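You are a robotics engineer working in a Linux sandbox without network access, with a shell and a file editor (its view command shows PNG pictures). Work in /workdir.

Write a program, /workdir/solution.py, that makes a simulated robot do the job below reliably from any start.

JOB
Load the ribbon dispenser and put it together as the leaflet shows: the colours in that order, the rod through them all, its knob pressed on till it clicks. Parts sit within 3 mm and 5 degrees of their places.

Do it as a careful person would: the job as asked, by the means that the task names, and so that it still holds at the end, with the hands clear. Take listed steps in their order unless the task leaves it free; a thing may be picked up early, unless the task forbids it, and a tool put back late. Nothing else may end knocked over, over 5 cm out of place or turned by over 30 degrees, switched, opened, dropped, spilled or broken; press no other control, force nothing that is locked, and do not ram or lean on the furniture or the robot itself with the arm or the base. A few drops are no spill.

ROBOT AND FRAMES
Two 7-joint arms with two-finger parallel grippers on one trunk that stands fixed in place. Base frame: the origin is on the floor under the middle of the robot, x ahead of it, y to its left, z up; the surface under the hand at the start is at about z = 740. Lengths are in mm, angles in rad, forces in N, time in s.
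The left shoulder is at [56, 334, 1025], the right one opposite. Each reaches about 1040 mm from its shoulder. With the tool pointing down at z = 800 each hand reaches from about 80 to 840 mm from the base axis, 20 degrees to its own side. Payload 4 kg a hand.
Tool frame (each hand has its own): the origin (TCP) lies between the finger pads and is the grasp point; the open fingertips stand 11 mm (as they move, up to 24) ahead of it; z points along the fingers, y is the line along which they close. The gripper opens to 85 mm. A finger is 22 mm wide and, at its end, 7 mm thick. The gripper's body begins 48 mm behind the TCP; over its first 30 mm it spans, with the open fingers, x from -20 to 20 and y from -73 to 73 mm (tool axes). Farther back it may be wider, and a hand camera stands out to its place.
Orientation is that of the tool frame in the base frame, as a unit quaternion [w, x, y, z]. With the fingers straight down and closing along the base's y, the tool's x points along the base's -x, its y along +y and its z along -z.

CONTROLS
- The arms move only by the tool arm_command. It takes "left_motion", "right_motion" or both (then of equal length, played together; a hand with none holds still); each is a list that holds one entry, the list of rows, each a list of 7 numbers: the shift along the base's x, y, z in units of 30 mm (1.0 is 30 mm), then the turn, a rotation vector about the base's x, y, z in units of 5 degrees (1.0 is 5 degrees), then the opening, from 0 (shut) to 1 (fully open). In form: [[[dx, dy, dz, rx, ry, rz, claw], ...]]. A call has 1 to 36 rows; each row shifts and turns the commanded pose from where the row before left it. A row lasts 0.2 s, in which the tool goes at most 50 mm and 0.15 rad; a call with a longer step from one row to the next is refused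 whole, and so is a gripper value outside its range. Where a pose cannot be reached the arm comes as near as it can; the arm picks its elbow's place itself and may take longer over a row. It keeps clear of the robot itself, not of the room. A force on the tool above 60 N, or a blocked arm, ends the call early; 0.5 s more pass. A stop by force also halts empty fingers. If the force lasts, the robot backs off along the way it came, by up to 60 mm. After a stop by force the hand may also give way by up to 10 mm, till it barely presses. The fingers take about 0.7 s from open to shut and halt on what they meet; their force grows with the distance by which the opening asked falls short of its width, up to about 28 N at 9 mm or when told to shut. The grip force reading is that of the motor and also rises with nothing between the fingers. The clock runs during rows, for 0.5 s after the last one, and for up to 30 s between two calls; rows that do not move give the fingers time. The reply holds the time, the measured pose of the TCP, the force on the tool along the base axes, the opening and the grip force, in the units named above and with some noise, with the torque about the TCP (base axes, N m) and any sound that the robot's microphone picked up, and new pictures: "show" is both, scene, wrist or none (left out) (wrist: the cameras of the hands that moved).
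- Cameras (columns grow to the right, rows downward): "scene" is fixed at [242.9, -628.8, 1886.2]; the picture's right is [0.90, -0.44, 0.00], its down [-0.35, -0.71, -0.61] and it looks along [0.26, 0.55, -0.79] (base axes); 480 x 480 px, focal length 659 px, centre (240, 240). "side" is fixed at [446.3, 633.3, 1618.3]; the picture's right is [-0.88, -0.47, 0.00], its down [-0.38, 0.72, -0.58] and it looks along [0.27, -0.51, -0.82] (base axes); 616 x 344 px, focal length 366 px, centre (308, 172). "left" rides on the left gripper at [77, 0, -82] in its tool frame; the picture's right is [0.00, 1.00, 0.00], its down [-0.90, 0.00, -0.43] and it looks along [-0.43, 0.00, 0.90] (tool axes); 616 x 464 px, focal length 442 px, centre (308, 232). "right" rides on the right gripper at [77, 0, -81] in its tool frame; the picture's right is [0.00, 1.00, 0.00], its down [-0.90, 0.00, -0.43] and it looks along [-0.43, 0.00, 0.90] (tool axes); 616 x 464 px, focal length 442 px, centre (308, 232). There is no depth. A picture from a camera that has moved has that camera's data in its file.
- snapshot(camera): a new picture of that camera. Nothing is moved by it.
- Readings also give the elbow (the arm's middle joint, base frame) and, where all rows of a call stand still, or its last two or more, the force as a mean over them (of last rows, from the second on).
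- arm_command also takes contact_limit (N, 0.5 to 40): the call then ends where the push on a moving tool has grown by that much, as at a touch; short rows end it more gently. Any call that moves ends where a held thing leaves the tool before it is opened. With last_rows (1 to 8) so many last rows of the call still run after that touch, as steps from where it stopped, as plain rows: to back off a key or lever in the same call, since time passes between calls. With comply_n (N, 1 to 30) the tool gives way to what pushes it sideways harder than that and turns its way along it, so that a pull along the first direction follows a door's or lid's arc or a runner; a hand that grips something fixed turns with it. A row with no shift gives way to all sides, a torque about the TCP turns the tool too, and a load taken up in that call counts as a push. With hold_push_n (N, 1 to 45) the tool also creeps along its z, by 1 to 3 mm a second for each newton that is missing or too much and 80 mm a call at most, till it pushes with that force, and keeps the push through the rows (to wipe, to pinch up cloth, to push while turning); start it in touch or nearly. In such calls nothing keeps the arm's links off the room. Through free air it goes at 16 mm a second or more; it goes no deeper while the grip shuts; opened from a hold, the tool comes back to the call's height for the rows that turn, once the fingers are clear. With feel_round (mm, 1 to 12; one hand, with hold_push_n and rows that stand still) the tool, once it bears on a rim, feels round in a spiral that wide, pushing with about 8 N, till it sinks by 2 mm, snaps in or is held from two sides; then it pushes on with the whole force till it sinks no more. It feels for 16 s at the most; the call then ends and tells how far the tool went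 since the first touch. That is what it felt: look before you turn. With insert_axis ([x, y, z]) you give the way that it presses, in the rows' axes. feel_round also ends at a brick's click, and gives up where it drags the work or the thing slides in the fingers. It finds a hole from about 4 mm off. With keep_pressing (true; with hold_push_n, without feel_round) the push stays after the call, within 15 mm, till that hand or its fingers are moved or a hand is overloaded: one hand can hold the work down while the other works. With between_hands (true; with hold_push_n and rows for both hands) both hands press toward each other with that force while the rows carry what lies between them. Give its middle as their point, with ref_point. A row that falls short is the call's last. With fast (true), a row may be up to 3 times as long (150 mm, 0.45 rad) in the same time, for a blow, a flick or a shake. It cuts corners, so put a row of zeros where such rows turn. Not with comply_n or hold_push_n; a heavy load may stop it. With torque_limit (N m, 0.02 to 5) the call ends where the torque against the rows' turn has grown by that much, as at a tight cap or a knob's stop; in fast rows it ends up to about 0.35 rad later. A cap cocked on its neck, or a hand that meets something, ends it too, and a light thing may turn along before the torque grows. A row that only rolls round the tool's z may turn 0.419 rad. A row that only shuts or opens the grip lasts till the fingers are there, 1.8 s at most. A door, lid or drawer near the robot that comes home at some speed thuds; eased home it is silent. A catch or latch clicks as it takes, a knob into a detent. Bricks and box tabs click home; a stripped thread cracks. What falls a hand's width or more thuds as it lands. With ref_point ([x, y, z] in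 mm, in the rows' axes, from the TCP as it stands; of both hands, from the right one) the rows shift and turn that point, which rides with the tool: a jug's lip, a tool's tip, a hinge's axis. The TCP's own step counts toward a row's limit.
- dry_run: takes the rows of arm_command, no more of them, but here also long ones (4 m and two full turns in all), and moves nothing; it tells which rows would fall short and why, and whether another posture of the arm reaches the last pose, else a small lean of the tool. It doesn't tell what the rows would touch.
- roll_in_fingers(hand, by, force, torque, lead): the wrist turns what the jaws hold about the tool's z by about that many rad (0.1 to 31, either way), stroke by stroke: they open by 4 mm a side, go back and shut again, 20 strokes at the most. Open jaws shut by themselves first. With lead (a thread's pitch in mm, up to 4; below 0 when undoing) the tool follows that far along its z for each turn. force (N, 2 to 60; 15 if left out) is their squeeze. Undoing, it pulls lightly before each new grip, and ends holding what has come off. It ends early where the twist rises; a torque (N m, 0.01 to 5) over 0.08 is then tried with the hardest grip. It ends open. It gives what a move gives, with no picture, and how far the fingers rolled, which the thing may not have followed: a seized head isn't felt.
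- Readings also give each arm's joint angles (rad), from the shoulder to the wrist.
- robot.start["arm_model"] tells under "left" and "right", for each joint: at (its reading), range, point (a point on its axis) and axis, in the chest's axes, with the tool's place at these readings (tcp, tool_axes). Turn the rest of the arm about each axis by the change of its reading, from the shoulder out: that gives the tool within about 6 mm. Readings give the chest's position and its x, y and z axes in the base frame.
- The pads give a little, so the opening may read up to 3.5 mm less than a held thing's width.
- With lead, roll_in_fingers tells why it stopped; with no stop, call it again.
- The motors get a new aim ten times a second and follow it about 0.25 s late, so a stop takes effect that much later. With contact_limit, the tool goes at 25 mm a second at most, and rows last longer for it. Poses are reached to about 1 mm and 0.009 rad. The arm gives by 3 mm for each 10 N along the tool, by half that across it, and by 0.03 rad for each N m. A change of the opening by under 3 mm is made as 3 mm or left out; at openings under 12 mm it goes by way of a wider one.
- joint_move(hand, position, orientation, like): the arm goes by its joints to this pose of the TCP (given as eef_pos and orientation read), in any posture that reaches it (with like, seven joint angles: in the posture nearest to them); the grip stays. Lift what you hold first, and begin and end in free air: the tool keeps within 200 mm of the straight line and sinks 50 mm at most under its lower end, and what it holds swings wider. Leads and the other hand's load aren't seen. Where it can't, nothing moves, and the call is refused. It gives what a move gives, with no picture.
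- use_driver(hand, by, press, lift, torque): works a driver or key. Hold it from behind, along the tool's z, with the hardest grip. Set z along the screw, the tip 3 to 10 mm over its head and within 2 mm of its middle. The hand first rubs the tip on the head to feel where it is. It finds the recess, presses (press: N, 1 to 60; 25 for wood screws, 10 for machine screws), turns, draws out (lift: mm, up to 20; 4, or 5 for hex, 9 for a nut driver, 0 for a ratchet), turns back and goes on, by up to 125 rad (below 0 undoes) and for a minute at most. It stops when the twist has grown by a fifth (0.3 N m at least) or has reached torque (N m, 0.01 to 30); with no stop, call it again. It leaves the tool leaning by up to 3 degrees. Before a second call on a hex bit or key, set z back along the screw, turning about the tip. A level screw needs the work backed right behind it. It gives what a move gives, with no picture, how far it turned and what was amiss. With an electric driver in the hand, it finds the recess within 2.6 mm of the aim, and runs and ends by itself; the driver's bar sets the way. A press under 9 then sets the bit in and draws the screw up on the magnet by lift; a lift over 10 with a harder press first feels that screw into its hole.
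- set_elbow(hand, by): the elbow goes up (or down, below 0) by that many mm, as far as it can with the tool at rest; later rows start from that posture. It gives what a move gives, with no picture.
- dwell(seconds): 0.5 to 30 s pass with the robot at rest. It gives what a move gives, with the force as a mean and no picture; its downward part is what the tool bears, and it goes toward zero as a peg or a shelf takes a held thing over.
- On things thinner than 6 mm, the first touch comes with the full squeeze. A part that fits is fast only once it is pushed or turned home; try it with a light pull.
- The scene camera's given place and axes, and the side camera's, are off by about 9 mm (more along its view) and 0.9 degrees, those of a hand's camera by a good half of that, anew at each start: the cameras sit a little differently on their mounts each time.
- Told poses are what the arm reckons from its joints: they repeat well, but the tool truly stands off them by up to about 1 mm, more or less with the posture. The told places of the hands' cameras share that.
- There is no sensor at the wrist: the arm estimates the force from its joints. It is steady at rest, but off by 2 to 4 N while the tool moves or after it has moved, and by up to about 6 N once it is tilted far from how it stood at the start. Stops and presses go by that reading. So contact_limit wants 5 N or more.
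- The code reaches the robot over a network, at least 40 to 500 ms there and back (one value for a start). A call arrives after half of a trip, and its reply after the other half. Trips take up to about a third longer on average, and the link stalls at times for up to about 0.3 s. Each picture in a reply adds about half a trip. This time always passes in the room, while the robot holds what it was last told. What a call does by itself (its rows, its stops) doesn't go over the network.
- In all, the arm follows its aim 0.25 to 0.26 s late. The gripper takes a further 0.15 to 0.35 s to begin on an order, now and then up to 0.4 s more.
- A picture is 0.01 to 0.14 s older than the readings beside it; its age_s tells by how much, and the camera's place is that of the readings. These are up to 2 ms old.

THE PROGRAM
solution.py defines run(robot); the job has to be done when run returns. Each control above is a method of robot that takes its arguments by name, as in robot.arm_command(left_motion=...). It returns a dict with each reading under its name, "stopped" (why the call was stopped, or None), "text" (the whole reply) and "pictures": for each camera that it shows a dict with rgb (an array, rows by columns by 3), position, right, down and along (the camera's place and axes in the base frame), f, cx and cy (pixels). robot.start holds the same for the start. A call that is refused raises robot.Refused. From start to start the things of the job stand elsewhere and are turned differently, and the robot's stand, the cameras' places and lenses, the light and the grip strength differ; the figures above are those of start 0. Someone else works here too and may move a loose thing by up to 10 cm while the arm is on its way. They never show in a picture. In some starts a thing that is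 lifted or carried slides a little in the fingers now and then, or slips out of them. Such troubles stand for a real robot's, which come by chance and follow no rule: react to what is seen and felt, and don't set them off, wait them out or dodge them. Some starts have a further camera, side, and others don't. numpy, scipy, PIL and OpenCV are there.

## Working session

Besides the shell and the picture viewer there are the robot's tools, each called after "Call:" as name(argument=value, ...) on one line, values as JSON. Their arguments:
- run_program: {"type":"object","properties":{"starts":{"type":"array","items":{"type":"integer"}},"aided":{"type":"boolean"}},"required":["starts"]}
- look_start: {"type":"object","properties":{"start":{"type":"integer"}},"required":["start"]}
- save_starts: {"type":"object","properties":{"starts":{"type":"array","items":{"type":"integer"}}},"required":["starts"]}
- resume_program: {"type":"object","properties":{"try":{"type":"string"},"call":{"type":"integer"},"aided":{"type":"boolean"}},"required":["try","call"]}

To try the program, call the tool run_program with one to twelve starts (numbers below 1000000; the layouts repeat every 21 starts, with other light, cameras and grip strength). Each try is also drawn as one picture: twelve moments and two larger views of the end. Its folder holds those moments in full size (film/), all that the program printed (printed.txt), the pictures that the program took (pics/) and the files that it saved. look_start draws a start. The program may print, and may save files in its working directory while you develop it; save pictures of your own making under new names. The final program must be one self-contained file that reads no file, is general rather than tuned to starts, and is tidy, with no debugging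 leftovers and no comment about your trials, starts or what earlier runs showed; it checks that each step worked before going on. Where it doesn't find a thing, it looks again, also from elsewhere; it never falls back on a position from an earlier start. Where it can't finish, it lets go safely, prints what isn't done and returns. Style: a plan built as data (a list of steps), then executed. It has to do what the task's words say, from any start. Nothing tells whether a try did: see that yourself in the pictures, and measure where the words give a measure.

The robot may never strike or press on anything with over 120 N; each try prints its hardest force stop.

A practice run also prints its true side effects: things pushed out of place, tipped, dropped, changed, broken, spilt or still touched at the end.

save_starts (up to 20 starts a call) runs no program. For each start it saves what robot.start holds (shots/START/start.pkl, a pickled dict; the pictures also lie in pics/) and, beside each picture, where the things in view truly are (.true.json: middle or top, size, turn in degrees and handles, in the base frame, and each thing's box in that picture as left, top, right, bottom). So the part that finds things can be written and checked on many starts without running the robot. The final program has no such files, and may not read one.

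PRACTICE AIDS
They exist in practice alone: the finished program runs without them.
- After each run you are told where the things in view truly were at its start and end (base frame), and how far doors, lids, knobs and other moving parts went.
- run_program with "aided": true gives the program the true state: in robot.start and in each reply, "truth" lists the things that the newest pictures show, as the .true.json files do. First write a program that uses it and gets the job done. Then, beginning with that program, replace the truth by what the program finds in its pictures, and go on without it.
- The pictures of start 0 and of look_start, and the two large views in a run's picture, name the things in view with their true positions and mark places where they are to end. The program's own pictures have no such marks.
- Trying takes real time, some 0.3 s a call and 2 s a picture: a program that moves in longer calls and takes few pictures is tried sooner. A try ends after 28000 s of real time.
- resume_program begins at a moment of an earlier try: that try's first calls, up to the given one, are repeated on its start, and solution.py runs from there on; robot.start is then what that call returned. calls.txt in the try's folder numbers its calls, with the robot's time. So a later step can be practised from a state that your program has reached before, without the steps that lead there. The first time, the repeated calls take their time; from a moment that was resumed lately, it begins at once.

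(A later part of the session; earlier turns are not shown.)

```bash
cd /workdir && wc -l src/*.py && cat src/a_geom.py src/b_shape.py
```

```text
   84 src/a_geom.py
  228 src/b_shape.py
  227 src/c_vision.py
  163 src/d_hand.py
   74 src/e_parts.py
  487 src/f_job.py
   52 src/g_plan.py
 1315 total
"""Load the ribbon dispenser and put it together as its leaflet shows.

Every part is found by fitting its edges to the hand cameras' pictures.  The job is a
list of steps (see make_plan); each one is done, checked by eye and, if need be, repeated.
Lengths are in mm, angles in degrees unless said otherwise, poses are 4 x 4 matrices.
"""
from contextlib import suppress
from dataclasses import dataclass, field
from functools import cache
from itertools import pairwise, product

import cv2
import numpy as np
from scipy.optimize import linear_sum_assignment
from scipy.spatial.transform import Rotation

# ---------------------------------------------------------------- poses

X, Y, Z = np.eye(3)
SAME = np.eye(4)
SIDES = (1, -1)
TABLE = 740.0


def shift(*offset):
    pose = np.eye(4)
    pose[:3, 3] = np.ravel(offset)
    return pose


def nudge(six):
    """The pose of a shift (mm) and a rotation vector (rad)."""
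    pose = shift(six[:3])
    pose[:3, :3] = Rotation.from_rotvec(six[3:]).as_matrix()
    return pose


def turn(axis, degrees):
    return nudge(np.r_[0, 0, 0, np.radians(degrees) * axis])


def flat(x, y, z, yaw=0):
    return shift(x, y, z) @ turn(Z, yaw)


def inv(pose):
    return np.linalg.inv(pose)


def about(pivot, motion):
    """A motion that is given in the pivot's axes."""
    return pivot @ motion @ inv(pivot)


def place(pose, points):
    return np.asarray(points, float) @ pose[:3, :3].T + pose[:3, 3]


def unit(vectors):
    return vectors / np.maximum(np.linalg.norm(vectors, axis=-1, keepdims=True), 1e-9)


def heading(pose):
    """How far the pose's y axis is turned about the vertical."""
    return np.degrees(np.arctan2(-pose[0, 1], pose[1, 1]))


def rotation(pose):
    return np.degrees(Rotation.from_matrix(pose[:3, :3]).as_rotvec())


def distance(pose, other):
    return np.linalg.norm(pose[:3, 3] - other[:3, 3])


def steps(half_range, step):
    return np.arange(-(half_range // step), half_range // step + 1) * step


def grid(half_range, step, axes=(X, Y)):
    ticks = [steps(half_range, step)] * len(axes)
    return np.stack(np.meshgrid(*ticks), -1).reshape(-1, len(axes)) @ np.array(axes)


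# ---------------------------------------------------------------- shapes
# A part's x points to the dispenser's back, its y to the left, its z up.

class Shape:
    """The edges that a camera sees of a thing, and the convex solids that hide what is behind."""

    def __init__(self, spacing=2.5):
        self.spacing = spacing
        self.edges = []     # points, their directions, their lighter sides (zero if not known)
        self.tubes = []     # points on the axis, the axis, the radii there, the taper
        self.solids = []    # outward normals and their distances
        self.corners = []   # of the solids that are blocks
        self.paint = []     # points that show its colour

    def shares(self, length):
        count = max(2, round(length / self.spacing))
        return (np.arange(count)[:, None] + 0.5) / count

    @staticmethod
    def spokes(axis, count):
        angles = (np.arange(count)[:, None] + 0.5) * 2 * np.pi / count
        return np.cos(angles) * X + np.sin(angles) * np.cross(axis, X)

    def line(self, *corners, lighter=0):
        for a, b in pairwise(np.array(corners, float)):
            points = a + self.shares(np.linalg.norm(b - a)) * (b - a)
            self.edges.append((points, 0 * points + unit(b - a), 0 * points + lighter))

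    def rectangle(self, centre, half_x, half_y):
        self.line(*(centre + np.array([(a * half_x, b * half_y, 0) for a, b in ((1, 1), (1, -1), (-1, -1), (-1, 1), (1, 1))])))

    def ring(self, centre, axis, radius, outward=0, lighter=0):
        spokes = self.spokes(axis, max(12, round(2 * np.pi * radius / self.spacing)))
        self.edges.append((centre + radius * spokes, np.cross(axis, spokes), outward * spokes + lighter))

    def block(self, a, b):
        self.solids.append((np.vstack([np.eye(3), -np.eye(3)]), np.r_[np.maximum(a, b), -np.minimum(a, b)]))
        self.corners += product(*zip(a, b))

    def drum(self, a, b, radius):
        axis = unit(np.subtract(b, a))
        spokes = self.spokes(axis, 24)
        self.solids.append((np.vstack([spokes, axis, -axis]), np.r_[spokes @ a + 0.99 * radius, axis @ b, -axis @ a]))

    def lathe(self, axis, profile, origin=(0, 0, 0), rims=True):
        """A turned solid, given by pairs of a distance along the axis and a radius."""
        for (a, from_radius), (b, to_radius) in pairwise(profile):
            if b > a:
                self.drum(origin + a * axis, origin + b * axis, min(from_radius, to_radius))
            if b > a + 3:
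                shares, growth = self.shares(b - a), to_radius - from_radius
                self.tubes.append((origin + (a + shares * (b - a)) * axis, axis, from_radius + shares * growth, growth / (b - a)))
        for at, radius in profile * rims:
            self.ring(origin + at * axis, axis, radius)

    def include(self, other, at):
        self.edges += [(points + at, *rest) for points, *rest in other.edges]
        self.tubes += [(centres + at, *rest) for centres, *rest in other.tubes]
        self.solids += [(normals, limits + normals @ at) for normals, limits in other.solids]

    def middle(self):
        return self.outline(1000 * unit(X + Z))[0].mean(0)

    def outline(self, eye):
        """Edge points, their directions and their lighter sides, as seen from the eye."""
        pieces = list(self.edges)
        for centres, axis, radii, taper in self.tubes:
            to_eye = eye - centres[0]
            along = to_eye @ axis
            to_eye -= along * axis
            sine = (radii[0, 0] + taper * along) / np.linalg.norm(to_eye)
            for side in SIDES * int(abs(sine) < 1):
                spoke = sine * unit(to_eye) + side * np.sqrt(1 - sine ** 2) * np.cross(axis, unit(to_eye))
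                pieces.append((centres + radii * spoke, 0 * centres + axis + taper * spoke, 0 * centres))
        return [np.vstack(column) for column in zip(*pieces)]

    def hides(self, points, eye):
        hidden = np.zeros(len(points), bool)
        for normals, limits in self.solids:
            rate = (eye - points) @ normals.T + 1e-9
            crossing = (limits - 0.2 - points @ normals.T) / rate
            enters = np.where(rate < 0, crossing, 0).max(1, initial=0)
            leaves = np.where(rate > 0, crossing, 1).min(1, initial=1)
            hidden |= enters < leaves
        return hidden


def fingertip(opening):
    """How far the fingertips stand ahead of the TCP."""
    return np.interp(opening, [0, 9, 25, 38, 51, 68, 85], [25, 24.7, 23.5, 22, 19.9, 16.3, 11.7])


@cache
def finger_solids(opening):
    shape, inner, tip = Shape(), opening / 2, fingertip(opening)
    for side in SIDES:
        for width, near, far, short in ((11.5, -0.5, 7, 1), (13.5, 6, 14.5, 9), (19.5, 6, 46, 32)):
            shape.block((-width, side * (inner + near), -60), (width, side * (inner + far), tip - short))
    return shape


@cache
def open_finger_edges():
    shape = Shape(1.2)
    for side in SIDES:
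        pad, seam, back = side * 42.45, side * 43.8, side * 48.9
        shape.line((11.8, seam, 7), (11.8, seam, -23), lighter=side * Y)
        shape.line((11.8, back, -3), (11.8, back, -23), lighter=-side * Y)
        for z in (8, -25.6):
            shape.line((11.8, seam, z), (11.8, back, z), lighter=Z)
        shape.line((6, pad, 11.7), (-6, pad, 11.7), lighter=Z)
        shape.line((-10.2, pad, 6), (-10.2, pad, -14), lighter=-X)
    return shape


HALF_DEPTH, HALF_LENGTH, INSIDE = 46, 114, 102      # the frame's outer sizes and its walls' inner faces
FLOOR, AXLE, WALL_TOP, PEG_TOP = 11, 40, 77, 84     # heights in the frame
GROOVE, PEG, PITCH = 37, 108, 34                    # middles of the grooves and the pegs; from pocket to pocket
PLATE_END, GUIDE_HEIGHT, PANEL_HEIGHT = 106.5, 35.7, 65.3
REEL_RADIUS, ROD_LENGTH = 28.7, 241


def frame_shape():
    shape, near, far = Shape(), GROOVE - 2.5, GROOVE + 2.5
    shape.block((-HALF_DEPTH, -HALF_LENGTH, 0), (HALF_DEPTH, HALF_LENGTH, FLOOR))
    for end in SIDES:
        inner, peg, outer, face = end * INSIDE, end * PEG, end * HALF_LENGTH, end * HALF_DEPTH
        shape.line((face, -INSIDE, FLOOR), (face, INSIDE, FLOOR))
        shape.line((face, -HALF_LENGTH, 0), (face, HALF_LENGTH, 0))
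        shape.block((-near, inner, 0), (near, outer, WALL_TOP))
        shape.block((-HALF_DEPTH, peg, 0), (HALF_DEPTH, outer, WALL_TOP))
        shape.line((-near, inner, WALL_TOP), (near, inner, WALL_TOP))
        shape.lathe(Z, [(WALL_TOP, 2.9), (PEG_TOP - 2, 2.9)], (0, peg, 0), rims=False)
        shape.ring((0, peg, WALL_TOP), Z, 2.9, outward=1)
        for z in (0, WALL_TOP):
            shape.line((-HALF_DEPTH, outer, z), (HALF_DEPTH, outer, z))
        for y in (inner, outer):
            shape.ring((0, y, AXLE), Y, 5.15, outward=1)
        for side in SIDES:
            x, a, b = side * HALF_DEPTH, side * near, side * far
            shape.block((b, inner, 0), (x, outer, WALL_TOP))
            shape.line((x, outer, 0), (x, outer, WALL_TOP), (x, inner, WALL_TOP), (x, inner, FLOOR))
            shape.line((x, inner, WALL_TOP), (b, inner, WALL_TOP))
            shape.line((a, peg, WALL_TOP), (a, inner, WALL_TOP), (a, inner, FLOOR), lighter=-side * X)
            shape.line((b, peg, WALL_TOP), (b, inner, WALL_TOP), (b, inner, FLOOR), lighter=side * X)
            shape.line((a, peg, WALL_TOP), (b, peg, WALL_TOP), lighter=end * Y)
    for y in steps(INSIDE, PITCH):
        shape.block((-26.7, max(y - 7, -INSIDE), 0), (26.7, min(y + 7, INSIDE), 28.5))
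        for side in SIDES:
            if abs(y + 7 * side) < INSIDE:
                shape.line((-25, y + 7 * side, 28.5), (25, y + 7 * side, 28.5), lighter=-side * Y)
            if abs(y) < INSIDE:
                shape.line((26.7 * side, y - 5, 28.5), (26.7 * side, y + 5, 28.5))
    return shape


def reel_shape():
    shape = Shape()
    shape.lathe(Y, [(-7.5, 27.5), (7.5, 27.5)], rims=False)
    for side in SIDES:
        inner, outer = 7.5 * side * Y, 9.15 * side * Y
        shape.drum(inner, outer, REEL_RADIUS)
        shape.ring(outer, Y, REEL_RADIUS)
        for radius in (27.5, REEL_RADIUS):
            shape.ring(inner, Y, radius, lighter=side * Y)
        for radius, outward in ((23.7, 1), (12.8, -1), (7.5, 1)):
            shape.ring(outer, Y, radius, outward)
    for radius, y in ((18, -9.3), (27.6, -4), (27.6, 0), (27.6, 4), (18, 9.3)):
        shape.paint += list(radius * shape.spokes(Y, 40) + y * Y)
    return shape


def rod_shape():
    """Its origin is the shoulder of the head."""
    shape = Shape(2)
    shape.lathe(Y, [(-20, 9), (-18, 11), (-2, 11)])
    shape.lathe(Y, [(-2, 11), (0, 9), (0, 4.6), (ROD_LENGTH - 6, 4.6), (ROD_LENGTH, 1.4)], rims=False)
    shape.ring(ROD_LENGTH * Y, Y, 1.4)
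    return shape


def knob_shape():
    """Its origin is the mouth of the hole."""
    shape = Shape(1.5)
    shape.lathe(Y, [(0, 10.6), (18, 10.6), (20, 8.8)])
    shape.ring(0 * Y, Y, 4.6, outward=1)
    for radius, y in ((6, -0.1), (10.7, 6), (10.7, 13), (5, 20.1)):
        shape.paint += list(radius * shape.spokes(Y, 24) + y * Y)
    return shape


def plate_shape(height, notch=0):
    shape, low = Shape(), height - notch
    shape.block((-2, -PLATE_END, 0), (2, PLATE_END, low))
    cuts = [PITCH * (k - 2.5) + side * 9 for k in range(6 if notch else 0) for side in (-1, 1)]
    corners = []
    for a, b in np.reshape([-PLATE_END, *cuts, PLATE_END], (-1, 2)):
        shape.block((-2, a, 0), (2, b, height))
        corners += [(a, low), (a, height), (b, height), (b, low)]
        for y in (a, b):
            shape.line((-2, y, height), (2, y, height))
    corners = [(-PLATE_END, 0), *corners[1:-1], (PLATE_END, 0), (-PLATE_END, 0)]
    for side in SIDES:
        shape.line(*[(2 * side, y, z) for y, z in corners])
        shape.line((-2, side * PLATE_END, 0), (2, side * PLATE_END, 0))
    return shape


def lid_shape():
    shape = Shape(2)
    shape.rectangle((0, 0, 2.8), HALF_DEPTH, 114.4)
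    shape.lathe(Z, [(3, 7), (19, 7)], rims=False)
    shape.lathe(Z, [(19.5, 11), (25.5, 11)])
    for end in SIDES:
        shape.ring((0, end * PEG, 2.8), Z, 3.4)
    return shape


def slab_shape(half_depth, half_length, stands=()):
    shape = Shape(4)
    shape.block((-half_depth, -half_length, 0), (half_depth, half_length, 7.3))
    for z in (0, 7.3):
        shape.rectangle((0, 0, z), half_depth, half_length)
    for stand, side in product(stands, SIDES):
        shape.rectangle((stand[0, 3] + 21.1 * side, stand[1, 3], 13), 2.75, 12)
    return shape
```

```bash
cd /workdir && cat src/c_vision.py
```

```text
# ---------------------------------------------------------------- seeing

def slack(mm, degrees):
    """How far a pose may be off, along and about three axes."""
    return np.r_[np.broadcast_to(mm, 3), np.radians(np.broadcast_to(degrees, 3))]


MOUNT = shift(77, 0, -81.3) @ turn(Y, -25.5) @ turn(Z, 90)
MOUNT_SLACK = slack((5, 5, 10), 0.7)
RESTING, HELD, LOOSE = slack((4, 4, 0.3), (0.04, 0.04, 3)), slack((4, 4, 0.1), (0.03, 0.03, 3)), slack(4, 2)
SIGHTED, ON_AXLE, IN_GROOVES = slack(4, (0.5, 0.5, 3)), slack((0.5, 4, 0.2), 0.1), slack((0.2, 1.5, 4), (2, 0.2, 0.1))


@dataclass(eq=False)
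class Body:
    """A shape at a pose.  It slides in its pivot's xy plane and turns about the pivot's z axis."""
    shape: Shape
    pose: np.ndarray = None
    pivot: np.ndarray = field(default_factory=SAME.copy)
    seen: int = 0           # edge points that the last fit expected in view
    match: float = 0.0      # the share of them that it found

    def level_pivot(self):
        self.pivot = inv(self.pose) @ shift(self.pose[:3, 3])

    def turn_step(self, step):
        """The turn about its pivot that moves its farthest edge by the step."""
        points = place(inv(self.pivot), self.shape.outline(1000 * unit(X + Z))[0])
        return np.degrees(step / np.linalg.norm(points[:, :2], axis=1).max())


class View:
    """A hand camera's picture with the pose that it was taken from."""

    def __init__(self, picture, opening, mount):
        told = shift(picture["position"])
        axes = np.array([picture["right"], picture["down"], picture["along"]]).T
        told[:3, :3] = Rotation.from_matrix(axes).as_matrix()
        self.tool = told @ inv(MOUNT)
        self.camera = self.tool @ mount
        self.fingers = [Body(finger_solids(round(float(opening))), self.tool)]
        self.f = picture["f"]
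        self.centre = np.array([picture["cx"], picture["cy"]]) - 0.5
        self.image = cv2.GaussianBlur(np.asarray(picture["rgb"], np.float32), (0, 0), 0.7)
        self.size = np.array(self.image.shape[1::-1])
        self.maps = None

    def pixels(self, points):
        local = place(inv(self.camera), points)
        return local[..., :2] / np.maximum(local[..., 2:], 1) * self.f + self.centre

    def colours(self, pixels):
        pixels = np.asarray(pixels, np.float32)
        return cv2.remap(self.image, pixels[..., 0], pixels[..., 1], cv2.INTER_LINEAR, borderMode=cv2.BORDER_REPLICATE)

    def shows(self, points, bodies):
        """Which points lie in the picture with none of the bodies in front of them."""
        pixels, eye = self.pixels(points), self.camera[:3, 3]
        clear = np.all((pixels > 3) & (pixels < self.size - 4), axis=1)
        for body in bodies:
            back = inv(body.pose)
            clear[clear] = ~body.shape.hides(place(back, points[clear]), place(back, eye))
        return clear

    def edges(self, pose, points, tangents, lighter):
        """Where edge points fall, the way across them and whether it leads to their lighter side."""
        start, ahead, aside = (self.pixels(place(pose, points + 0.1 * step)) for step in (0, tangents, lighter))
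        across = unit(ahead - start)[:, ::-1] * [1, -1]
        return start, across, np.sum(unit(aside - start) * across, 1)

    def edge_maps(self):
        """How near each pixel is to an edge: 16 maps by the way it gets lighter, 8 by its direction alone.

        What chance would give, and the picture's rim, count as nothing.
        """
        if self.maps is None:
            gx, gy = (cv2.Sobel(self.image, cv2.CV_32F, k, 1 - k, scale=1 / 8) for k in (1, 0))
            maps = self.maps = np.zeros((24, *gx.shape[:2]), np.float32)
            disc = cv2.getStructuringElement(cv2.MORPH_ELLIPSE, (7, 7))
            for k, angle in enumerate(np.arange(8) * np.pi / 8):
                across, along = gx * np.cos(angle) + gy * np.sin(angle), gy * np.cos(angle) - gx * np.sin(angle)
                size = np.clip((np.linalg.norm(across, axis=2) - 1.5 * np.linalg.norm(along, axis=2) - 2) / 14, 0, 1)
                for at, side in ((k, across.sum(2) > 0), (k + 8, across.sum(2) <= 0)):
                    maps[at] = cv2.GaussianBlur(cv2.dilate(np.float32(size * side), disc), (0, 0), 1.8)
                maps[k + 16] = np.maximum(maps[k], maps[k + 8])
            for layer in maps:
                layer -= 0.15 + 0.5 * cv2.blur(layer, (41, 41))
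            maps[:, [0, -1], :] = maps[:, :, [0, -1]] = 0
        return self.maps


def likeness(view, shape, pose, shifts, screens):
    """How well the picture's edges agree with the shape at each shift of the pose."""
    camera = view.camera
    eye = place(inv(pose), camera[:3, 3])
    outline = [column[::1 + len(column) // 500] for column in shape.outline(eye)]
    shown = ~shape.hides(outline[0], eye)
    if screens is not None:
        shown &= view.shows(place(pose, outline[0]), [*screens, *view.fingers])
    if not shown.any():
        return np.zeros(len(shifts))
    outline = [column[shown] for column in outline]
    _, across, side = view.edges(pose, *outline)
    layers = np.round(np.arctan2(across[:, 1], across[:, 0]) * 8 / np.pi).astype(int)
    layers = np.where(abs(side) > 0.3, (layers + 8 * (side < 0)) % 16, 16 + layers % 8)
    local = np.float32(place(inv(camera) @ pose, outline[0])) + np.float32(shifts @ camera[:3, :3])[:, None]
    scale = view.f / np.maximum(local[..., 2], 1)
    u, v = (np.clip(local[..., k] * scale + np.float32(view.centre[k] + 0.5), 0, view.size[k] - 1) for k in (0, 1))
    return view.edge_maps()[layers, v.astype(int), u.astype(int)].mean(1)


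def search(views, shape, poses, shifts, keep=1, apart=12, screens=None):
    """The likeliest of the poses, each tried at each of the shifts."""
    scores = np.array([sum(likeness(view, shape, pose, shifts, screens) for view in views) for pose in poses])
    spots = np.array([pose[:3, 3] for pose in poses])[:, None] + shifts
    found = []
    while len(found) < keep and scores.max() > -np.inf:
        at = np.unravel_index(scores.argmax(), scores.shape)
        found.append(shift(shifts[at[1]]) @ poses[at[0]])
        scores[np.linalg.norm(spots - spots[at], axis=2) < apart] = -np.inf
    return found


class Trace:
    """A body's visible edge points in one view, each with the picture's edges across it."""

    def __init__(self, view, body, screens, reach):
        outline = body.shape.outline(place(inv(body.pose), view.camera[:3, 3]))
        shown = view.shows(place(body.pose, outline[0]), screens)
        self.points = outline[0][shown]
        if not shown.any():
            return
        self.start, self.across, side = view.edges(body.pose, *[column[shown] for column in outline])
        ticks, along = steps(reach + 2, 1), self.across[:, None, ::-1] * [1, -1]
        line = self.start[:, None] + ticks[:, None] * self.across[:, None]
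        profile = sum(view.colours(line + k * along) for k in (-1.3, 0, 1.3)) / 3
        slope = (profile[:, 2:] - profile[:, :-2]) / 2
        size = np.linalg.norm(slope, axis=2)
        size[np.sign(slope.sum(2)) * side[:, None] < -0.3] = 0
        before, here, after = size[:, :-2], size[:, 1:-1], size[:, 2:]
        peak = (here > before) & (here >= after) & (here > 3.5)
        self.at = ticks[2:-2] + np.where(peak, (after - before) / np.maximum(4 * here - 2 * before - 2 * after, 1e-6), 0)
        self.strength = np.where(peak, np.sqrt(np.minimum(here, 40) / 40), 0)

    def pull(self, view, pose, width):
        """Each point's distance from its likeliest edge, its weight and the distance's gradient."""
        local = place(inv(view.camera) @ pose, self.points)
        pixels = local[:, :2] / local[:, 2:] * view.f + view.centre
        gaps = np.sum((pixels - self.start) * self.across, 1)[:, None] - self.at
        best = np.argmax(self.strength / (1 + (gaps / width) ** 2), 1)[:, None]
        gap = np.take_along_axis(gaps, best, 1)[:, 0]
        weight = np.take_along_axis(self.strength, best, 1)[:, 0] / (1 + (gap / width) ** 2) ** 2
        gradient = np.c_[self.across, -np.sum(self.across * local[:, :2], 1) / local[:, 2]] * view.f / local[:, 2:]
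        return gap, weight, gradient


def fit(views, body, freedom, screens=()):
    """Move a body, within the slack that freedom gives it, till its edges lie on those in the pictures."""
    pivot, back = body.pose @ body.pivot, inv(body.pivot)
    state, stiffness = np.zeros(6), 1 / freedom ** 2
    for reach, width in ((7, 4.2), (7, 2.5), (4, 1.4), (3, 0.8)):
        traces = [Trace(view, body, [body, *screens, *view.fingers], reach) for view in views]
        for _ in range(5):
            normal, pull, seen, found = np.diag(stiffness), stiffness * state, 0, 0
            for view, trace in zip(views, traces):
                if len(trace.points):
                    gap, weight, gradient = trace.pull(view, body.pose, width)
                    own = gradient @ (inv(view.camera) @ body.pose @ body.pivot)[:3, :3]
                    rows = np.c_[own, np.cross(place(back, trace.points), own)]
                    weighted = rows.T * weight / width ** 2
                    normal, pull = normal + weighted @ rows, pull + weighted @ gap
                    seen, found = seen + len(gap), found + np.sum((abs(gap) < 1.2) & (weight > 0))
            state -= np.linalg.solve(normal, pull)
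            body.pose = pivot @ nudge(state) @ back
    body.seen, body.match = seen, found / max(seen, 30)


def fit_best(views, body, guesses, freedom, screens=(), needed=0.6):
    """Fit a body from each guess.  It takes the best pose, if that is good enough."""
    trials = [Body(body.shape, pose, body.pivot) for pose in guesses]
    for trial in trials:
        fit(views, trial, freedom, screens)
    best = max(trials, key=lambda trial: trial.match)
    body.seen, body.match = best.seen, best.match
    if best.match >= needed:
        body.pose = best.pose
    return best.match >= needed


def track(views, body, freedom, screens=(), span=10, swing=6, needed=0.6):
    """Refit a body that may have slid by the span and turned by the swing; two views also follow it off its plane."""
    view, pivot = views[0], body.pose @ body.pivot
    step = 3.5 * distance(pivot, view.camera) / view.f
    poses = [about(pivot, turn(Z, angle)) @ body.pose for angle in steps(swing, body.turn_step(step))]
    shifts = grid(span, step, pivot[:3, :1 + len(views)].T)
    guesses = search(views, body.shape, poses, shifts, 2, 4 * step, screens)
    return fit_best(views, body, [body.pose, *guesses], freedom, screens, needed)


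def find_mount(views):
    """How a camera sits on its hand, going by the open fingers in the mean of its pictures; None if unsure."""
    view = views[0]
    view.image, view.fingers = np.mean([each.image for each in views], axis=0), []
    fingers = Body(open_finger_edges(), view.tool, MOUNT)
    shifts = grid(13, 0.8, view.camera[:3, :3].T * [[1], [1], [2]])
    if fit_best([view], fingers, search([view], fingers.shape, [view.tool], shifts, 4, 5), MOUNT_SLACK, needed=0.8):
        return inv(fingers.pose) @ view.camera
    return None


def colour_of(view, body, screens):
    """Hue, saturation and value of a body's paint, with the picture's light greys taken as white."""
    points = place(body.pose, body.shape.paint)
    points = points[view.shows(points, [body, *screens, *view.fingers])]
    if len(points) < 10:
        return np.full(3, np.nan)
    pixels = view.image[::4, ::4].reshape(-1, 3)
    darkest = pixels.min(1)
    white = pixels[darkest >= np.percentile(darkest, 92)].mean(0)
    colour = np.median(view.colours(view.pixels(points)[None])[0], axis=0) / white
    return cv2.cvtColor(np.float32([[colour]]), cv2.COLOR_RGB2HSV)[0, 0]


def hue_gap(hue, other):
    return abs((hue - other + 180) % 360 - 180)
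```

```bash
cd /workdir && cat src/d_hand.py src/e_parts.py
```

```text
# ---------------------------------------------------------------- the hands

UPRIGHT = np.diag([1.0, -1, -1, 1])         # fingers straight down, camera on the far side
PADS = shift(0, 0, 12) @ turn(X, 90)        # what is held can slide and turn only in this plane
UPPER_ARM, FOREARM, WRIST, REACH = 420.8, 314.4, 310, 712
CLEAR = TABLE + 130                         # an empty hand at this height passes over the work


class Trouble(Exception):
    """A step did not go as meant.  If it names a part, that part has to be looked for again."""

    def __init__(self, what, part=None):
        super().__init__(f"the {part.name} {what}" if part else what)
        self.part = part


def aim(point, yaw=0, lean=0, depth=0, aside=0):
    """The tool's pose with the point at (aside, 0, depth) in its own axes; a lean raises the camera."""
    return shift(point) @ turn(Z, yaw) @ turn(Y, -lean) @ UPRIGHT @ shift(-aside, 0, -depth)


def raised(pose, height):
    return shift(0, 0, max(0, height - pose[2, 3])) @ pose


class Hand:
    def __init__(self, robot, name):
        self.robot, self.name, self.reply = robot, name, robot.start
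        self.side = 1 if name == "left" else -1
        self.shoulder = np.add(robot.start["chest position"], (60, 330 * self.side, 0))
        self.rest = aim((430, 350 * self.side, 1020))
        self.aim, self.claw = self.rest, 85     # the pose and the opening last asked for
        self.bias = np.zeros(3)                 # from the arm's own reading to the place told for its camera
        self.mount = MOUNT                      # the camera's pose in the tool's axes
        self.load = self.hold = None            # the part in the fingers, and its pose in the tool's axes

    def read(self, what):
        return np.asarray(self.reply[f"{self.name}_{what}"], float)

    @property
    def tool(self):
        pose = shift(self.read("eef_pos") + self.bias)
        pose[:3, :3] = Rotation.from_quat(np.roll(self.read("orientation"), -1)).as_matrix()
        return pose

    def to_wrist(self, pose):
        return place(pose, -WRIST * Z) - self.shoulder

    def reaches(self, pose):
        wrist = self.to_wrist(pose)
        inward = -unit(wrist * [1, 1, 0]) @ pose[:3, 2]
        return 265 < np.linalg.norm(wrist) < REACH and abs(heading(pose @ UPRIGHT)) < 155 and inward < 0.6

    def is_wound_up(self):
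        """Whether the arm has drifted into a posture that leaves its rolling joints little room."""
        return np.any(abs(self.read("joint angles")[::2]) > (1.7, 1.2, 2.2, 2.9))

    def unwind(self):
        """Go to the rest pose, elbow up and the wrist's roll in the middle of its range."""
        self.move(raised(self.aim, CLEAR + 100), pressing=True)
        x, y, z = wrist = self.to_wrist(self.rest)
        span, bearing = np.linalg.norm(wrist), np.arctan2(y, x)
        elbow = np.pi - np.arccos((UPPER_ARM ** 2 + FOREARM ** 2 - span ** 2) / (2 * UPPER_ARM * FOREARM))
        lift = np.arccos(z / span) - np.arccos((UPPER_ARM ** 2 + span ** 2 - FOREARM ** 2) / (2 * UPPER_ARM * span))
        like = np.array([-self.side * bearing, lift, 0, elbow, 0, np.pi - lift - elbow, self.side * bearing])
        quaternion = np.roll(Rotation.from_matrix(self.rest[:3, :3]).as_quat(), 1)
        self.reply = self.robot.joint_move(hand=self.name, position=self.rest[:3, 3].tolist(),
                                           orientation=quaternion.tolist(), like=like.tolist())
        self.aim = self.rest

    def path(self, start, goal, pace):
        """Poses on the straight way, which never rolls the wrist through its stop or leaves the arm's reach."""
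        first, last = (heading(pose @ UPRIGHT) for pose in (start, goal))
        upright = turn(Z, -first) @ shift(-start[:3, 3]) @ start
        tilt = rotation(turn(Z, -last) @ goal @ inv(upright))
        count = int(max(distance(start, goal) / pace, (np.linalg.norm(tilt) + abs(last - first)) / (pace / 6))) + 1
        reach = max(REACH + 10, *(np.linalg.norm(self.to_wrist(pose)) for pose in (start, goal)))
        for share in np.arange(1, count) / count:
            spot = (1 - share) * start[:3, 3] + share * goal[:3, 3]
            pose = flat(*spot, first + share * (last - first)) @ turn(tilt, share) @ upright
            wrist = self.to_wrist(pose)
            yield shift(unit(wrist * [1, 1, 0]) * min(0, reach - np.linalg.norm(wrist))) @ pose
        yield goal

    def move(self, *goals, opening=None, pace=42, pause=0, pressing=False, **options):
        """Go through the goals, the pace being mm a row.  Tells whether a touch ended the way early."""
        self.claw = self.claw if opening is None else opening
        poses = [self.aim]
        for goal in goals:
            poses += self.path(poses[-1], goal, pace)
        rows = [np.r_[(b - a)[:3, 3] / 30, rotation(b @ inv(a)) / 5, self.claw / 85].tolist()
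                for a, b in pairwise(poses + poses[-1:] * pause)]
        for first in range(0, len(rows), 36):
            motion = {f"{self.name}_motion": [rows[first:first + 36]]}
            self.reply = self.robot.arm_command(**motion, show="none", **options)
            if self.reply["stopped"]:
                break
        stopped = self.reply["stopped"]
        self.aim = self.tool if stopped else poses[-1] if pressing else self.within_play(poses[-1])
        if self.load:
            self.load.pose = self.tool @ self.hold
            if self.read("opening") < self.load.width - 3:
                raise Trouble("slipped out of the fingers", self.forget_load())
        if not (options or pressing) and distance(self.tool, poses[-1]) > 8:
            raise Trouble(f"the {self.name} arm was held up: {stopped or 'out of reach'}")
        return bool(stopped)

    def within_play(self, pose):
        """The pose, brought as near to the measured one as the arm follows its aim."""
        tool = self.tool
        return (shift(tool[:3, 3] + np.clip((pose - tool)[:3, 3], -0.8, 0.8))
                @ turn(np.clip(rotation(pose @ inv(tool)), -0.33, 0.33), 1) @ shift(-tool[:3, 3]) @ tool)

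    def travel(self, goal, **options):
        """Go up, across, and down to the goal."""
        if not self.load and self.is_wound_up():
            self.unwind()
        height = CLEAR + 60 * bool(self.load)
        self.move(raised(self.aim, height), raised(goal, height), goal, **options)

    def grip(self, opening):
        self.move(opening=opening, pause=1, pressing=True)

    def take(self, part, grip):
        """Shut the fingers on a part, which squares it between the pads, and make sure that they have it."""
        self.grip(0)
        if abs(self.read("opening") - part.width) > 2.5:
            self.grip(part.opening)
            raise Trouble("is not between the fingers", part)
        off = inv(self.tool @ PADS) @ part.pose @ grip @ PADS
        part.pose = self.tool @ about(PADS, flat(*off[:2, 3], 0, heading(off))) @ inv(grip)
        self.load = part
        self.note_hold()

    def note_hold(self):
        self.hold = inv(self.tool) @ self.load.pose
        self.load.pivot = inv(self.hold) @ PADS

    def forget_load(self):
        part, self.load = self.load, None
        part.level_pivot()
        return part

    def release(self):
        self.grip(self.forget_load().opening)

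    def view(self):
        picture = self.robot.snapshot(camera=self.name)["pictures"][self.name]
        view = View(picture, self.read("opening"), self.mount)
        change = (view.tool - self.tool)[:3, 3]
        self.bias, self.aim = self.bias + change, shift(change) @ self.aim
        return view

    def look_at(self, point, span, yaw=0, lean=25):
        """A view of the point from the span away, with the lean changed as far as the reach calls for."""
        aside, _, depth = place(MOUNT, (0, -0.08 * span, span))
        poses = [raised(aim(point, yaw, lean + more, depth, aside), CLEAR) for more in sorted(steps(44, 4), key=abs)]
        if not any(map(self.reaches, poses)):
            raise Trouble(f"the {self.name} camera cannot get there")
        self.travel(next(filter(self.reaches, poses)), opening=85)
        return self.view()


# ---------------------------------------------------------------- the parts

HUES = {"red": 4, "orange": 33, "yellow": 50, "green": 112, "blue": 220, "purple": 280}  # the leaflet's order, from the left
STANDS = [shift(x, y, 37.3) for x in (-75.3, 17) for y in (-65, 0, 65)]                  # the reels' places on their rack
ROUND = [turn(Y, angle) for angle in range(0, 360, 4)]
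TWO_WAYS = [SAME, turn(Z, 180)]


@dataclass(eq=False)
class Part(Body):
    name: str = ""
    holder: "Part" = None                           # what it stands on at first
    home: np.ndarray = None                         # its place there
    seat: np.ndarray = None                         # its place in the frame
    on: "Part" = None                               # the holder or the frame, while it is in one of those places
    rests: list = (SAME,)                           # the ways it can lie on a flat top
    spins: list = (SAME,)                           # the turns that leave it as it is
    grips: list = ()                                # poses of the tool in its axes, the best first
    spare_grips: list = ()                          # good enough for laying it out the right way round
    width: float = 0                                # between the pads
    opening: float = 0                              # on the way to it
    hue: float = None
    black: bool = False

    @property
    def berth(self):
        """Its place on what it is on."""
        return self.home if self.on is self.holder else self.seat

    def has_colour(self, hue, saturation, value):
        if self.hue is None:
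            return not self.black or (value < 0.4 and saturation < 0.45)
        return saturation > 0.3 and min(HUES.values(), key=lambda other: hue_gap(hue, other)) == self.hue


def make_reel(colour, pocket, rack):
    rests = [shift(0, 0, REEL_RADIUS * np.cos(tilt) + 9.2 * np.sin(tilt)) @ turn(X, np.degrees(tilt))
             for tilt in np.linspace(0, np.pi / 2, 7)]
    return Part(reel_shape(), name=f"{colour} reel", hue=HUES[colour], holder=rack, home=STANDS[pocket],
                seat=shift(0, PITCH * (2.5 - pocket), AXLE + 1), rests=rests, width=57.4, opening=70,
                spins=[way @ spin for way in TWO_WAYS for spin in ROUND], grips=[aim((0, 0, 0), 90, 0, 8)],
                spare_grips=[aim((0, 0, 0), 90, 0, 8), aim((0, 6, 0), 90, -35, 12.7)])


def make_parts():
    """All the things of the job, the big ones posed where the search for them begins."""
    board = Part(slab_shape(130, 140), flat(680, -270, TABLE), name="board")
    rack = Part(slab_shape(125, 109.6, STANDS), flat(670, 350, TABLE), name="rack", width=27, opening=42,
                grips=[STANDS[1] @ aim((0, 0, -27.3), 0, 0, 23.5)])
    frame = Part(frame_shape(), flat(680, 50, TABLE), name="frame", width=14.4, opening=25,
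                 grips=[aim((0, 0, 15 + 8 * np.sin(np.radians(lean))), 0, lean, 24) for lean in range(4, 40, 4)])
    plate = dict(rests=[SAME, shift(0, 0, 2) @ turn(Y, 90)], spins=TWO_WAYS, width=4, opening=20)
    parts = [
        board, rack, frame, *[make_reel(colour, pocket, rack) for pocket, colour in enumerate(HUES)],
        Part(rod_shape(), name="rod", holder=board, home=shift(-54.5, -111, 24.5), seat=shift(0, -HALF_LENGTH, AXLE),
             rests=[shift(0, 0, 11) @ turn(X, -1.5)], spins=ROUND, width=21.6, opening=38,
             grips=[aim((0, -10, 0), -90, -35, 16, -4), aim((0, -10, 0), -90, -25, 20, -3)]),
        Part(knob_shape(), name="knob", black=True, holder=board, home=shift(-105.3, -10.3, 19),
             seat=shift(0, HALF_LENGTH + 1, AXLE), spins=ROUND, width=21.6, opening=36,
             rests=[shift(0, 0, 11), turn(X, 90), shift(0, 0, 20) @ turn(X, -90)], grips=[aim((0, 10, 0), 90, -16, 19, -8)],
             spare_grips=[aim((0, 10 + out * side, 0), 90 * side, lean, depth)
                          for out, lean, depth in ((0, 0, 18), (4, -35, 20)) for side in SIDES]),
        Part(plate_shape(GUIDE_HEIGHT, 8), name="guide", holder=board, home=shift(-5, 0, 8.3), seat=shift(-GROOVE, 0, FLOOR),
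             grips=[aim((0, y, GUIDE_HEIGHT - 14), -90, lean, 25) for y in (0, -PITCH, PITCH) for lean in (0, -10, -20)], **plate),
        Part(plate_shape(PANEL_HEIGHT), name="panel", holder=rack, home=shift(99.3, 0, 8), seat=shift(GROOVE, 0, FLOOR),
             grips=[aim((0, 0, PANEL_HEIGHT - 16), 90, 0, 25)], **plate),
        Part(lid_shape(), name="lid", holder=board, home=shift(77.7, 0, 20), seat=shift(0, 0, WALL_TOP), spins=TWO_WAYS,
             grips=[aim((0, 0, 22.5), 0, lean, 12) for lean in range(8, 44, 4)], width=21.6, opening=40),
    ]
    for part in parts:
        part.on = part.holder
    return {part.name: part for part in parts}
```

```bash
cd /workdir && sed -n 1,260p src/f_job.py
```

```text
# ---------------------------------------------------------------- the job

STATIONS = [np.array((x, y)) for x in (680, 450) for y in (-480, -240, 50, 330, 560)]   # between them they show the table
HOVER = 70
OVER_REELS = 56     # fingertips at a groove stay this high, clear of the reels


class Job:
    def __init__(self, robot):
        self.left, self.right = self.hands = Hand(robot, "left"), Hand(robot, "right")
        self.parts = parts = make_parts()
        self.board, self.rack, self.frame = parts["board"], parts["rack"], parts["frame"]
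        self.reels = [part for part in parts.values() if part.hue is not None]
        self.lost = None        # the part to look for before going on
        self.bench = None       # where the frame is to stand for the work
        self.rack_home = None   # where the rack stood before it was drawn near
        self.clicked = False    # whether the knob has latched

    # ---- looking

    def settle(self):
        """Let the parts follow what they are on."""
        for part in self.parts.values():
            if part.on:
                part.pose = part.on.pose @ part.berth

    def screens(self, part):
        """The things that may stand in the way of a look at this one."""
        self.settle()
        return [other for other in self.parts.values() if other is not part and distance(other.pose, part.pose) < 300]

    def use(self, hand):
        """Give one hand the room to work."""
        other = self.other(hand)
        if distance(other.tool, other.rest) > 20:
            other.travel(other.rest)
        return hand

    def other(self, hand):
        return self.left if hand is self.right else self.right

    def eye_near(self, spot):
        """The empty hand that is nearer to the spot."""
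        return self.use(min(self.hands, key=lambda hand: (bool(hand.load), -hand.side * spot[1])))

    def overviews(self, part):
        """Spots with a view of each: first where the part was last seen, then all over the table."""
        last = part.pose[:2, 3].copy()
        for spot in [last, *sorted(STATIONS, key=lambda station: np.linalg.norm(station - last))]:
            with suppress(Trouble):
                yield spot, self.eye_near(spot).look_at((*spot, TABLE), 420)

    def find_base(self, base):
        """Search for the frame or a holder, along with what is on it."""
        laden = Body(Shape())
        laden.shape.include(base.shape, 0 * X)
        for part in self.parts.values():
            if part.on is base:
                laden.shape.include(part.shape, part.berth[:3, 3])
        yaws = heading(base.pose) + steps(70, 2)
        for spot, view in self.overviews(base):
            poses = [flat(*(spot + tile[:2]), TABLE, yaw) for tile, yaw in product(grid(140, 140), yaws)]
            if fit_best([view], laden, search([view], laden.shape, poses, grid(70, 4), 4), RESTING, needed=0.55):
                base.pose = flat(*laden.pose[:2, 3], TABLE, heading(laden.pose))
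                self.settle()
                return view
        raise Trouble("is nowhere to be seen", base)

    def sightings(self, part, spot, view, known):
        """Where the view seems to show the part, best first: near the known poses or lying anywhere."""
        yaws = heading(known[0]) + steps(180, min(12, part.turn_step(5)))
        poses = [flat(*(spot + tile[:2]), TABLE + 4, yaw) @ rest for tile, yaw, rest in product(grid(140, 140), yaws, part.rests)]
        guesses = search([view], part.shape, poses, grid(70, 4), 12)
        guesses += [search([view], part.shape, [pose], grid(16, 2))[0] for pose in known]
        trials = [Body(part.shape, pose) for pose in guesses]
        for trial in trials:
            fit([view], trial, LOOSE, self.screens(part))
        likely = [trial for trial in trials if trial.match > 0.35 and part.has_colour(*colour_of(view, trial, []))]
        return sorted(likely, key=lambda trial: -trial.match)

    def find_part(self, part):
        """Search for a loose part, and make sure of it in two closer views."""
        at_home, part.on = part.on is part.holder, None
        if at_home:
            self.find_base(part.holder)
        known = [part.pose, part.holder.pose @ part.home, self.frame.pose @ part.seat]
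        for spot, view in self.overviews(part):
            for trial in self.sightings(part, spot, view, known)[:2]:
                part.pose, middle = trial.pose, place(trial.pose, part.shape.middle())
                part.level_pivot()
                views = [self.eye_near(middle).look_at(middle, 290, 0, lean) for lean in (44, 8)]
                if track(views, part, LOOSE, self.screens(part), span=24):
                    self.see_frame(views[0])
                    return self.note_seat(part)
        part.pose = known[0]
        raise Trouble("is nowhere to be seen", part)

    def see_frame(self, view):
        frame = self.frame
        frame.pose = flat(*frame.pose[:2, 3], TABLE, heading(frame.pose))
        return track([view], frame, RESTING, self.screens(frame))

    def need_frame(self, view):
        if not self.see_frame(view):
            raise Trouble("is not where it was", self.frame)

    def see_load(self, hand, views, freedom=HELD, needed=0.45):
        """Refit the held part, which may have slid in the fingers."""
        part = hand.load
        part.pose = hand.tool @ hand.hold
        screens = [Body(finger_solids(round(part.width)), hand.tool), *self.screens(part)]
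        if not (track(views, part, freedom, screens, 12, 4, 0.7) or track(views, part, freedom, screens, 20, 30, needed)):
            raise Trouble("is not in the fingers as it should be", part)
        hand.note_hold()

    def watch(self, hand, eye=None):
        """Refit the frame and the part that is held near it."""
        view = (eye or hand).view()
        self.need_frame(view)
        self.see_load(hand, [view])

    def sight(self, hand, point):
        """Refit the frame and the held part from two places of the other hand's camera, around a point in the frame."""
        frame = self.frame
        views = [self.other(hand).look_at(place(frame.pose, point), 280, 0, lean) for lean in (44, -8)]
        self.need_frame(views[0])
        fit(views, frame, slack(4, 0.01), self.screens(frame))
        self.see_load(hand, views, SIGHTED, 0.6)

    def note_seat(self, part):
        """Note, and tell, whether the part as last seen sits in its place in the frame."""
        errors = [inv(self.frame.pose @ part.seat) @ part.pose @ spin for spin in part.spins]
        sits = any(np.linalg.norm(error[:3, 3]) < 2.6 and np.linalg.norm(rotation(error)) < 4.5 for error in errors)
        part.on = self.frame if sits and (self.clicked or part.name != "knob") else None
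        return bool(part.on)

    def check(self, part, view, freedom=LOOSE):
        """Make sure that the part sits in its place in the frame."""
        self.need_frame(view)
        part.pose, part.pivot = self.frame.pose @ part.seat, SAME
        if not (track([view], part, freedom, self.screens(part), span=4, swing=2, needed=0.5) and self.note_seat(part)):
            raise Trouble("does not sit in its place", part)

    # ---- handling

    def has_room(self, part, tool):
        """Whether the open fingers can come down to this pose without meeting the table or another thing."""
        corners, above = place(tool, finger_solids(part.opening).corners), tool[:3, 3] + 2000 * Z
        return corners[:, 2].min() > TABLE and not any(
            other.shape.hides(place(inv(other.pose), corners), place(inv(other.pose), above)).any()
            for other in self.screens(part))

    def choose_grip(self, part, hands, grips):
        """The best hand, pose of the part and grip that come from above and are within reach; None if there is none."""
        poses = sorted((part.pose @ spin for spin in part.spins), key=lambda pose: -round(pose[2, 2], 3))
        choices = []
        for pose, grip, hand in product(poses, grips, hands):
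            tool = pose @ grip
            camera_side, closing, pointing = tool[2, :3]
            from_above = camera_side > -0.66 and abs(closing) < 0.45 and pointing < -0.5
            if from_above and not hand.load and hand.reaches(tool) and hand.reaches(shift(HOVER * Z) @ tool):
                choices.append((hand, pose, grip))
                if self.has_room(part, tool):
                    return choices[-1]
        return choices[0] if choices else None

    def pick(self, part, hands, grips=None):
        """Look at the part from just above, grip it and give the hand that has it."""
        for hand in hands:
            if hand.load is part:
                return hand
        choice = self.choose_grip(part, hands, grips or part.grips)
        if not choice:
            raise Trouble("cannot be gripped where it lies", part)
        hand, pose, grip = choice
        self.use(hand).travel(shift(HOVER * Z) @ pose @ grip, opening=part.opening)
        view, seen = hand.view(), Body(part.shape, pose)
        seen.level_pivot()
        if not track([view], seen, RESTING, self.screens(part)):
            raise Trouble("is not where it was", part)
        part.on, part.pose, goal = None, seen.pose, seen.pose @ grip
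        hand.move(shift(35 * unit(Z - goal[:3, 1] * goal[2, 1])) @ goal)
        if hand.move(goal, pace=8, contact_limit=8):
            raise Trouble("is not free to be gripped", part)
        hand.take(part, grip)
        return hand

    def lay_out(self, part):
        """Lay a reel or the knob on the mat, turned so that the left hand can take it as it needs to."""
        hand = self.pick(part, self.hands[::-1], part.spare_grips)
        self.lay_down(hand)
        if not track([hand.view()], part, RESTING, span=25):
            raise Trouble("is not on the mat", part)

    def pick_round(self, part):
        """Take a reel or the knob in the left hand, by way of the mat if it lies wrong for that."""
        if self.right.load is part or not (self.left.load is part or self.choose_grip(part, [self.left], part.grips)):
            self.lay_out(part)
        return self.pick(part, [self.left])

    def lay_down(self, hand):
        """Set the held part on the mat in front of the frame, and ease the fingers off it."""
        part = hand.load
        goal = self.frame.pose @ shift(-HALF_DEPTH - 60, -10, 0) @ part.rests[0]
        self.carry(hand, shift(12 * Z) @ goal, goal[2, 3] + 100)
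        self.put(hand, shift(-1.5 * Z) @ goal)
        hand.move(opening=part.width + 4, pause=5, pressing=True)
        self.leave(hand)
        part.pose = goal
        part.level_pivot()

    def carry(self, hand, goal, height):
        """Bring the held part to the goal, lifted so that its origin passes at the height."""
        back, pose = inv(hand.hold), hand.load.pose
        hand.move(raised(pose, height) @ back, pace=15)
        hand.move(raised(goal, height) @ back, goal @ back, pace=30)

    def line_up(self, hand, goal, point=None):
        """Hold the part at a pose in the frame, going by its own camera, or by the other one around the point."""
        for _ in range(3):
            if point is None:
                self.watch(hand)
            else:
                self.sight(hand, point)
            before = hand.aim
            hand.move(self.frame.pose @ goal @ inv(hand.hold), pace=10)
            if distance(before, hand.aim) < 5 and np.linalg.norm(rotation(inv(before) @ hand.aim)) < 1.5:
                return

    def put(self, hand, goal, pace=4):
        """Move the held part to the goal, or till it touches; gives what is left of the way."""
        hand.move(goal @ inv(hand.hold), pace=pace, contact_limit=7)
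        return distance(hand.load.pose, goal)

    def ease_in(self, hand, goal, eye=None):
        """Lower the held part to a pose in the frame.  Where it catches, sway it under a light push till it drops in.

        A long part that catches at one end tips in the fingers unfelt, so the eye looks at it.
        """
        part, frame = hand.load, self.frame
        ends = [side * INSIDE * Y for side in SIDES] if eye else [0 * Y]
        for size in (0, 3, 5, 7):
            self.put(hand, frame.pose @ goal)
            if size:
                pushed = shift(-Z) @ hand.aim
                ways = [side * size * axis for axis in frame.pose[:3, :2].T for side in (1, -1, 0)]
                hand.move(pushed, *[shift(way) @ pushed for way in ways], pace=1.5, pressing=True)
                self.put(hand, frame.pose @ goal)
            if eye:
                self.watch(hand, eye)
            if np.max(place(inv(frame.pose @ goal) @ part.pose, ends)[:, 2]) < 3:
                return
        hand.move(shift(30 * Z) @ hand.aim, pace=8)
        raise Trouble("caught on the way down", part)

    def leave(self, hand):
        hand.release()
        hand.move(shift(HOVER * Z) @ hand.aim)

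    def draw_off(self, hand, goal, nose=0):
```

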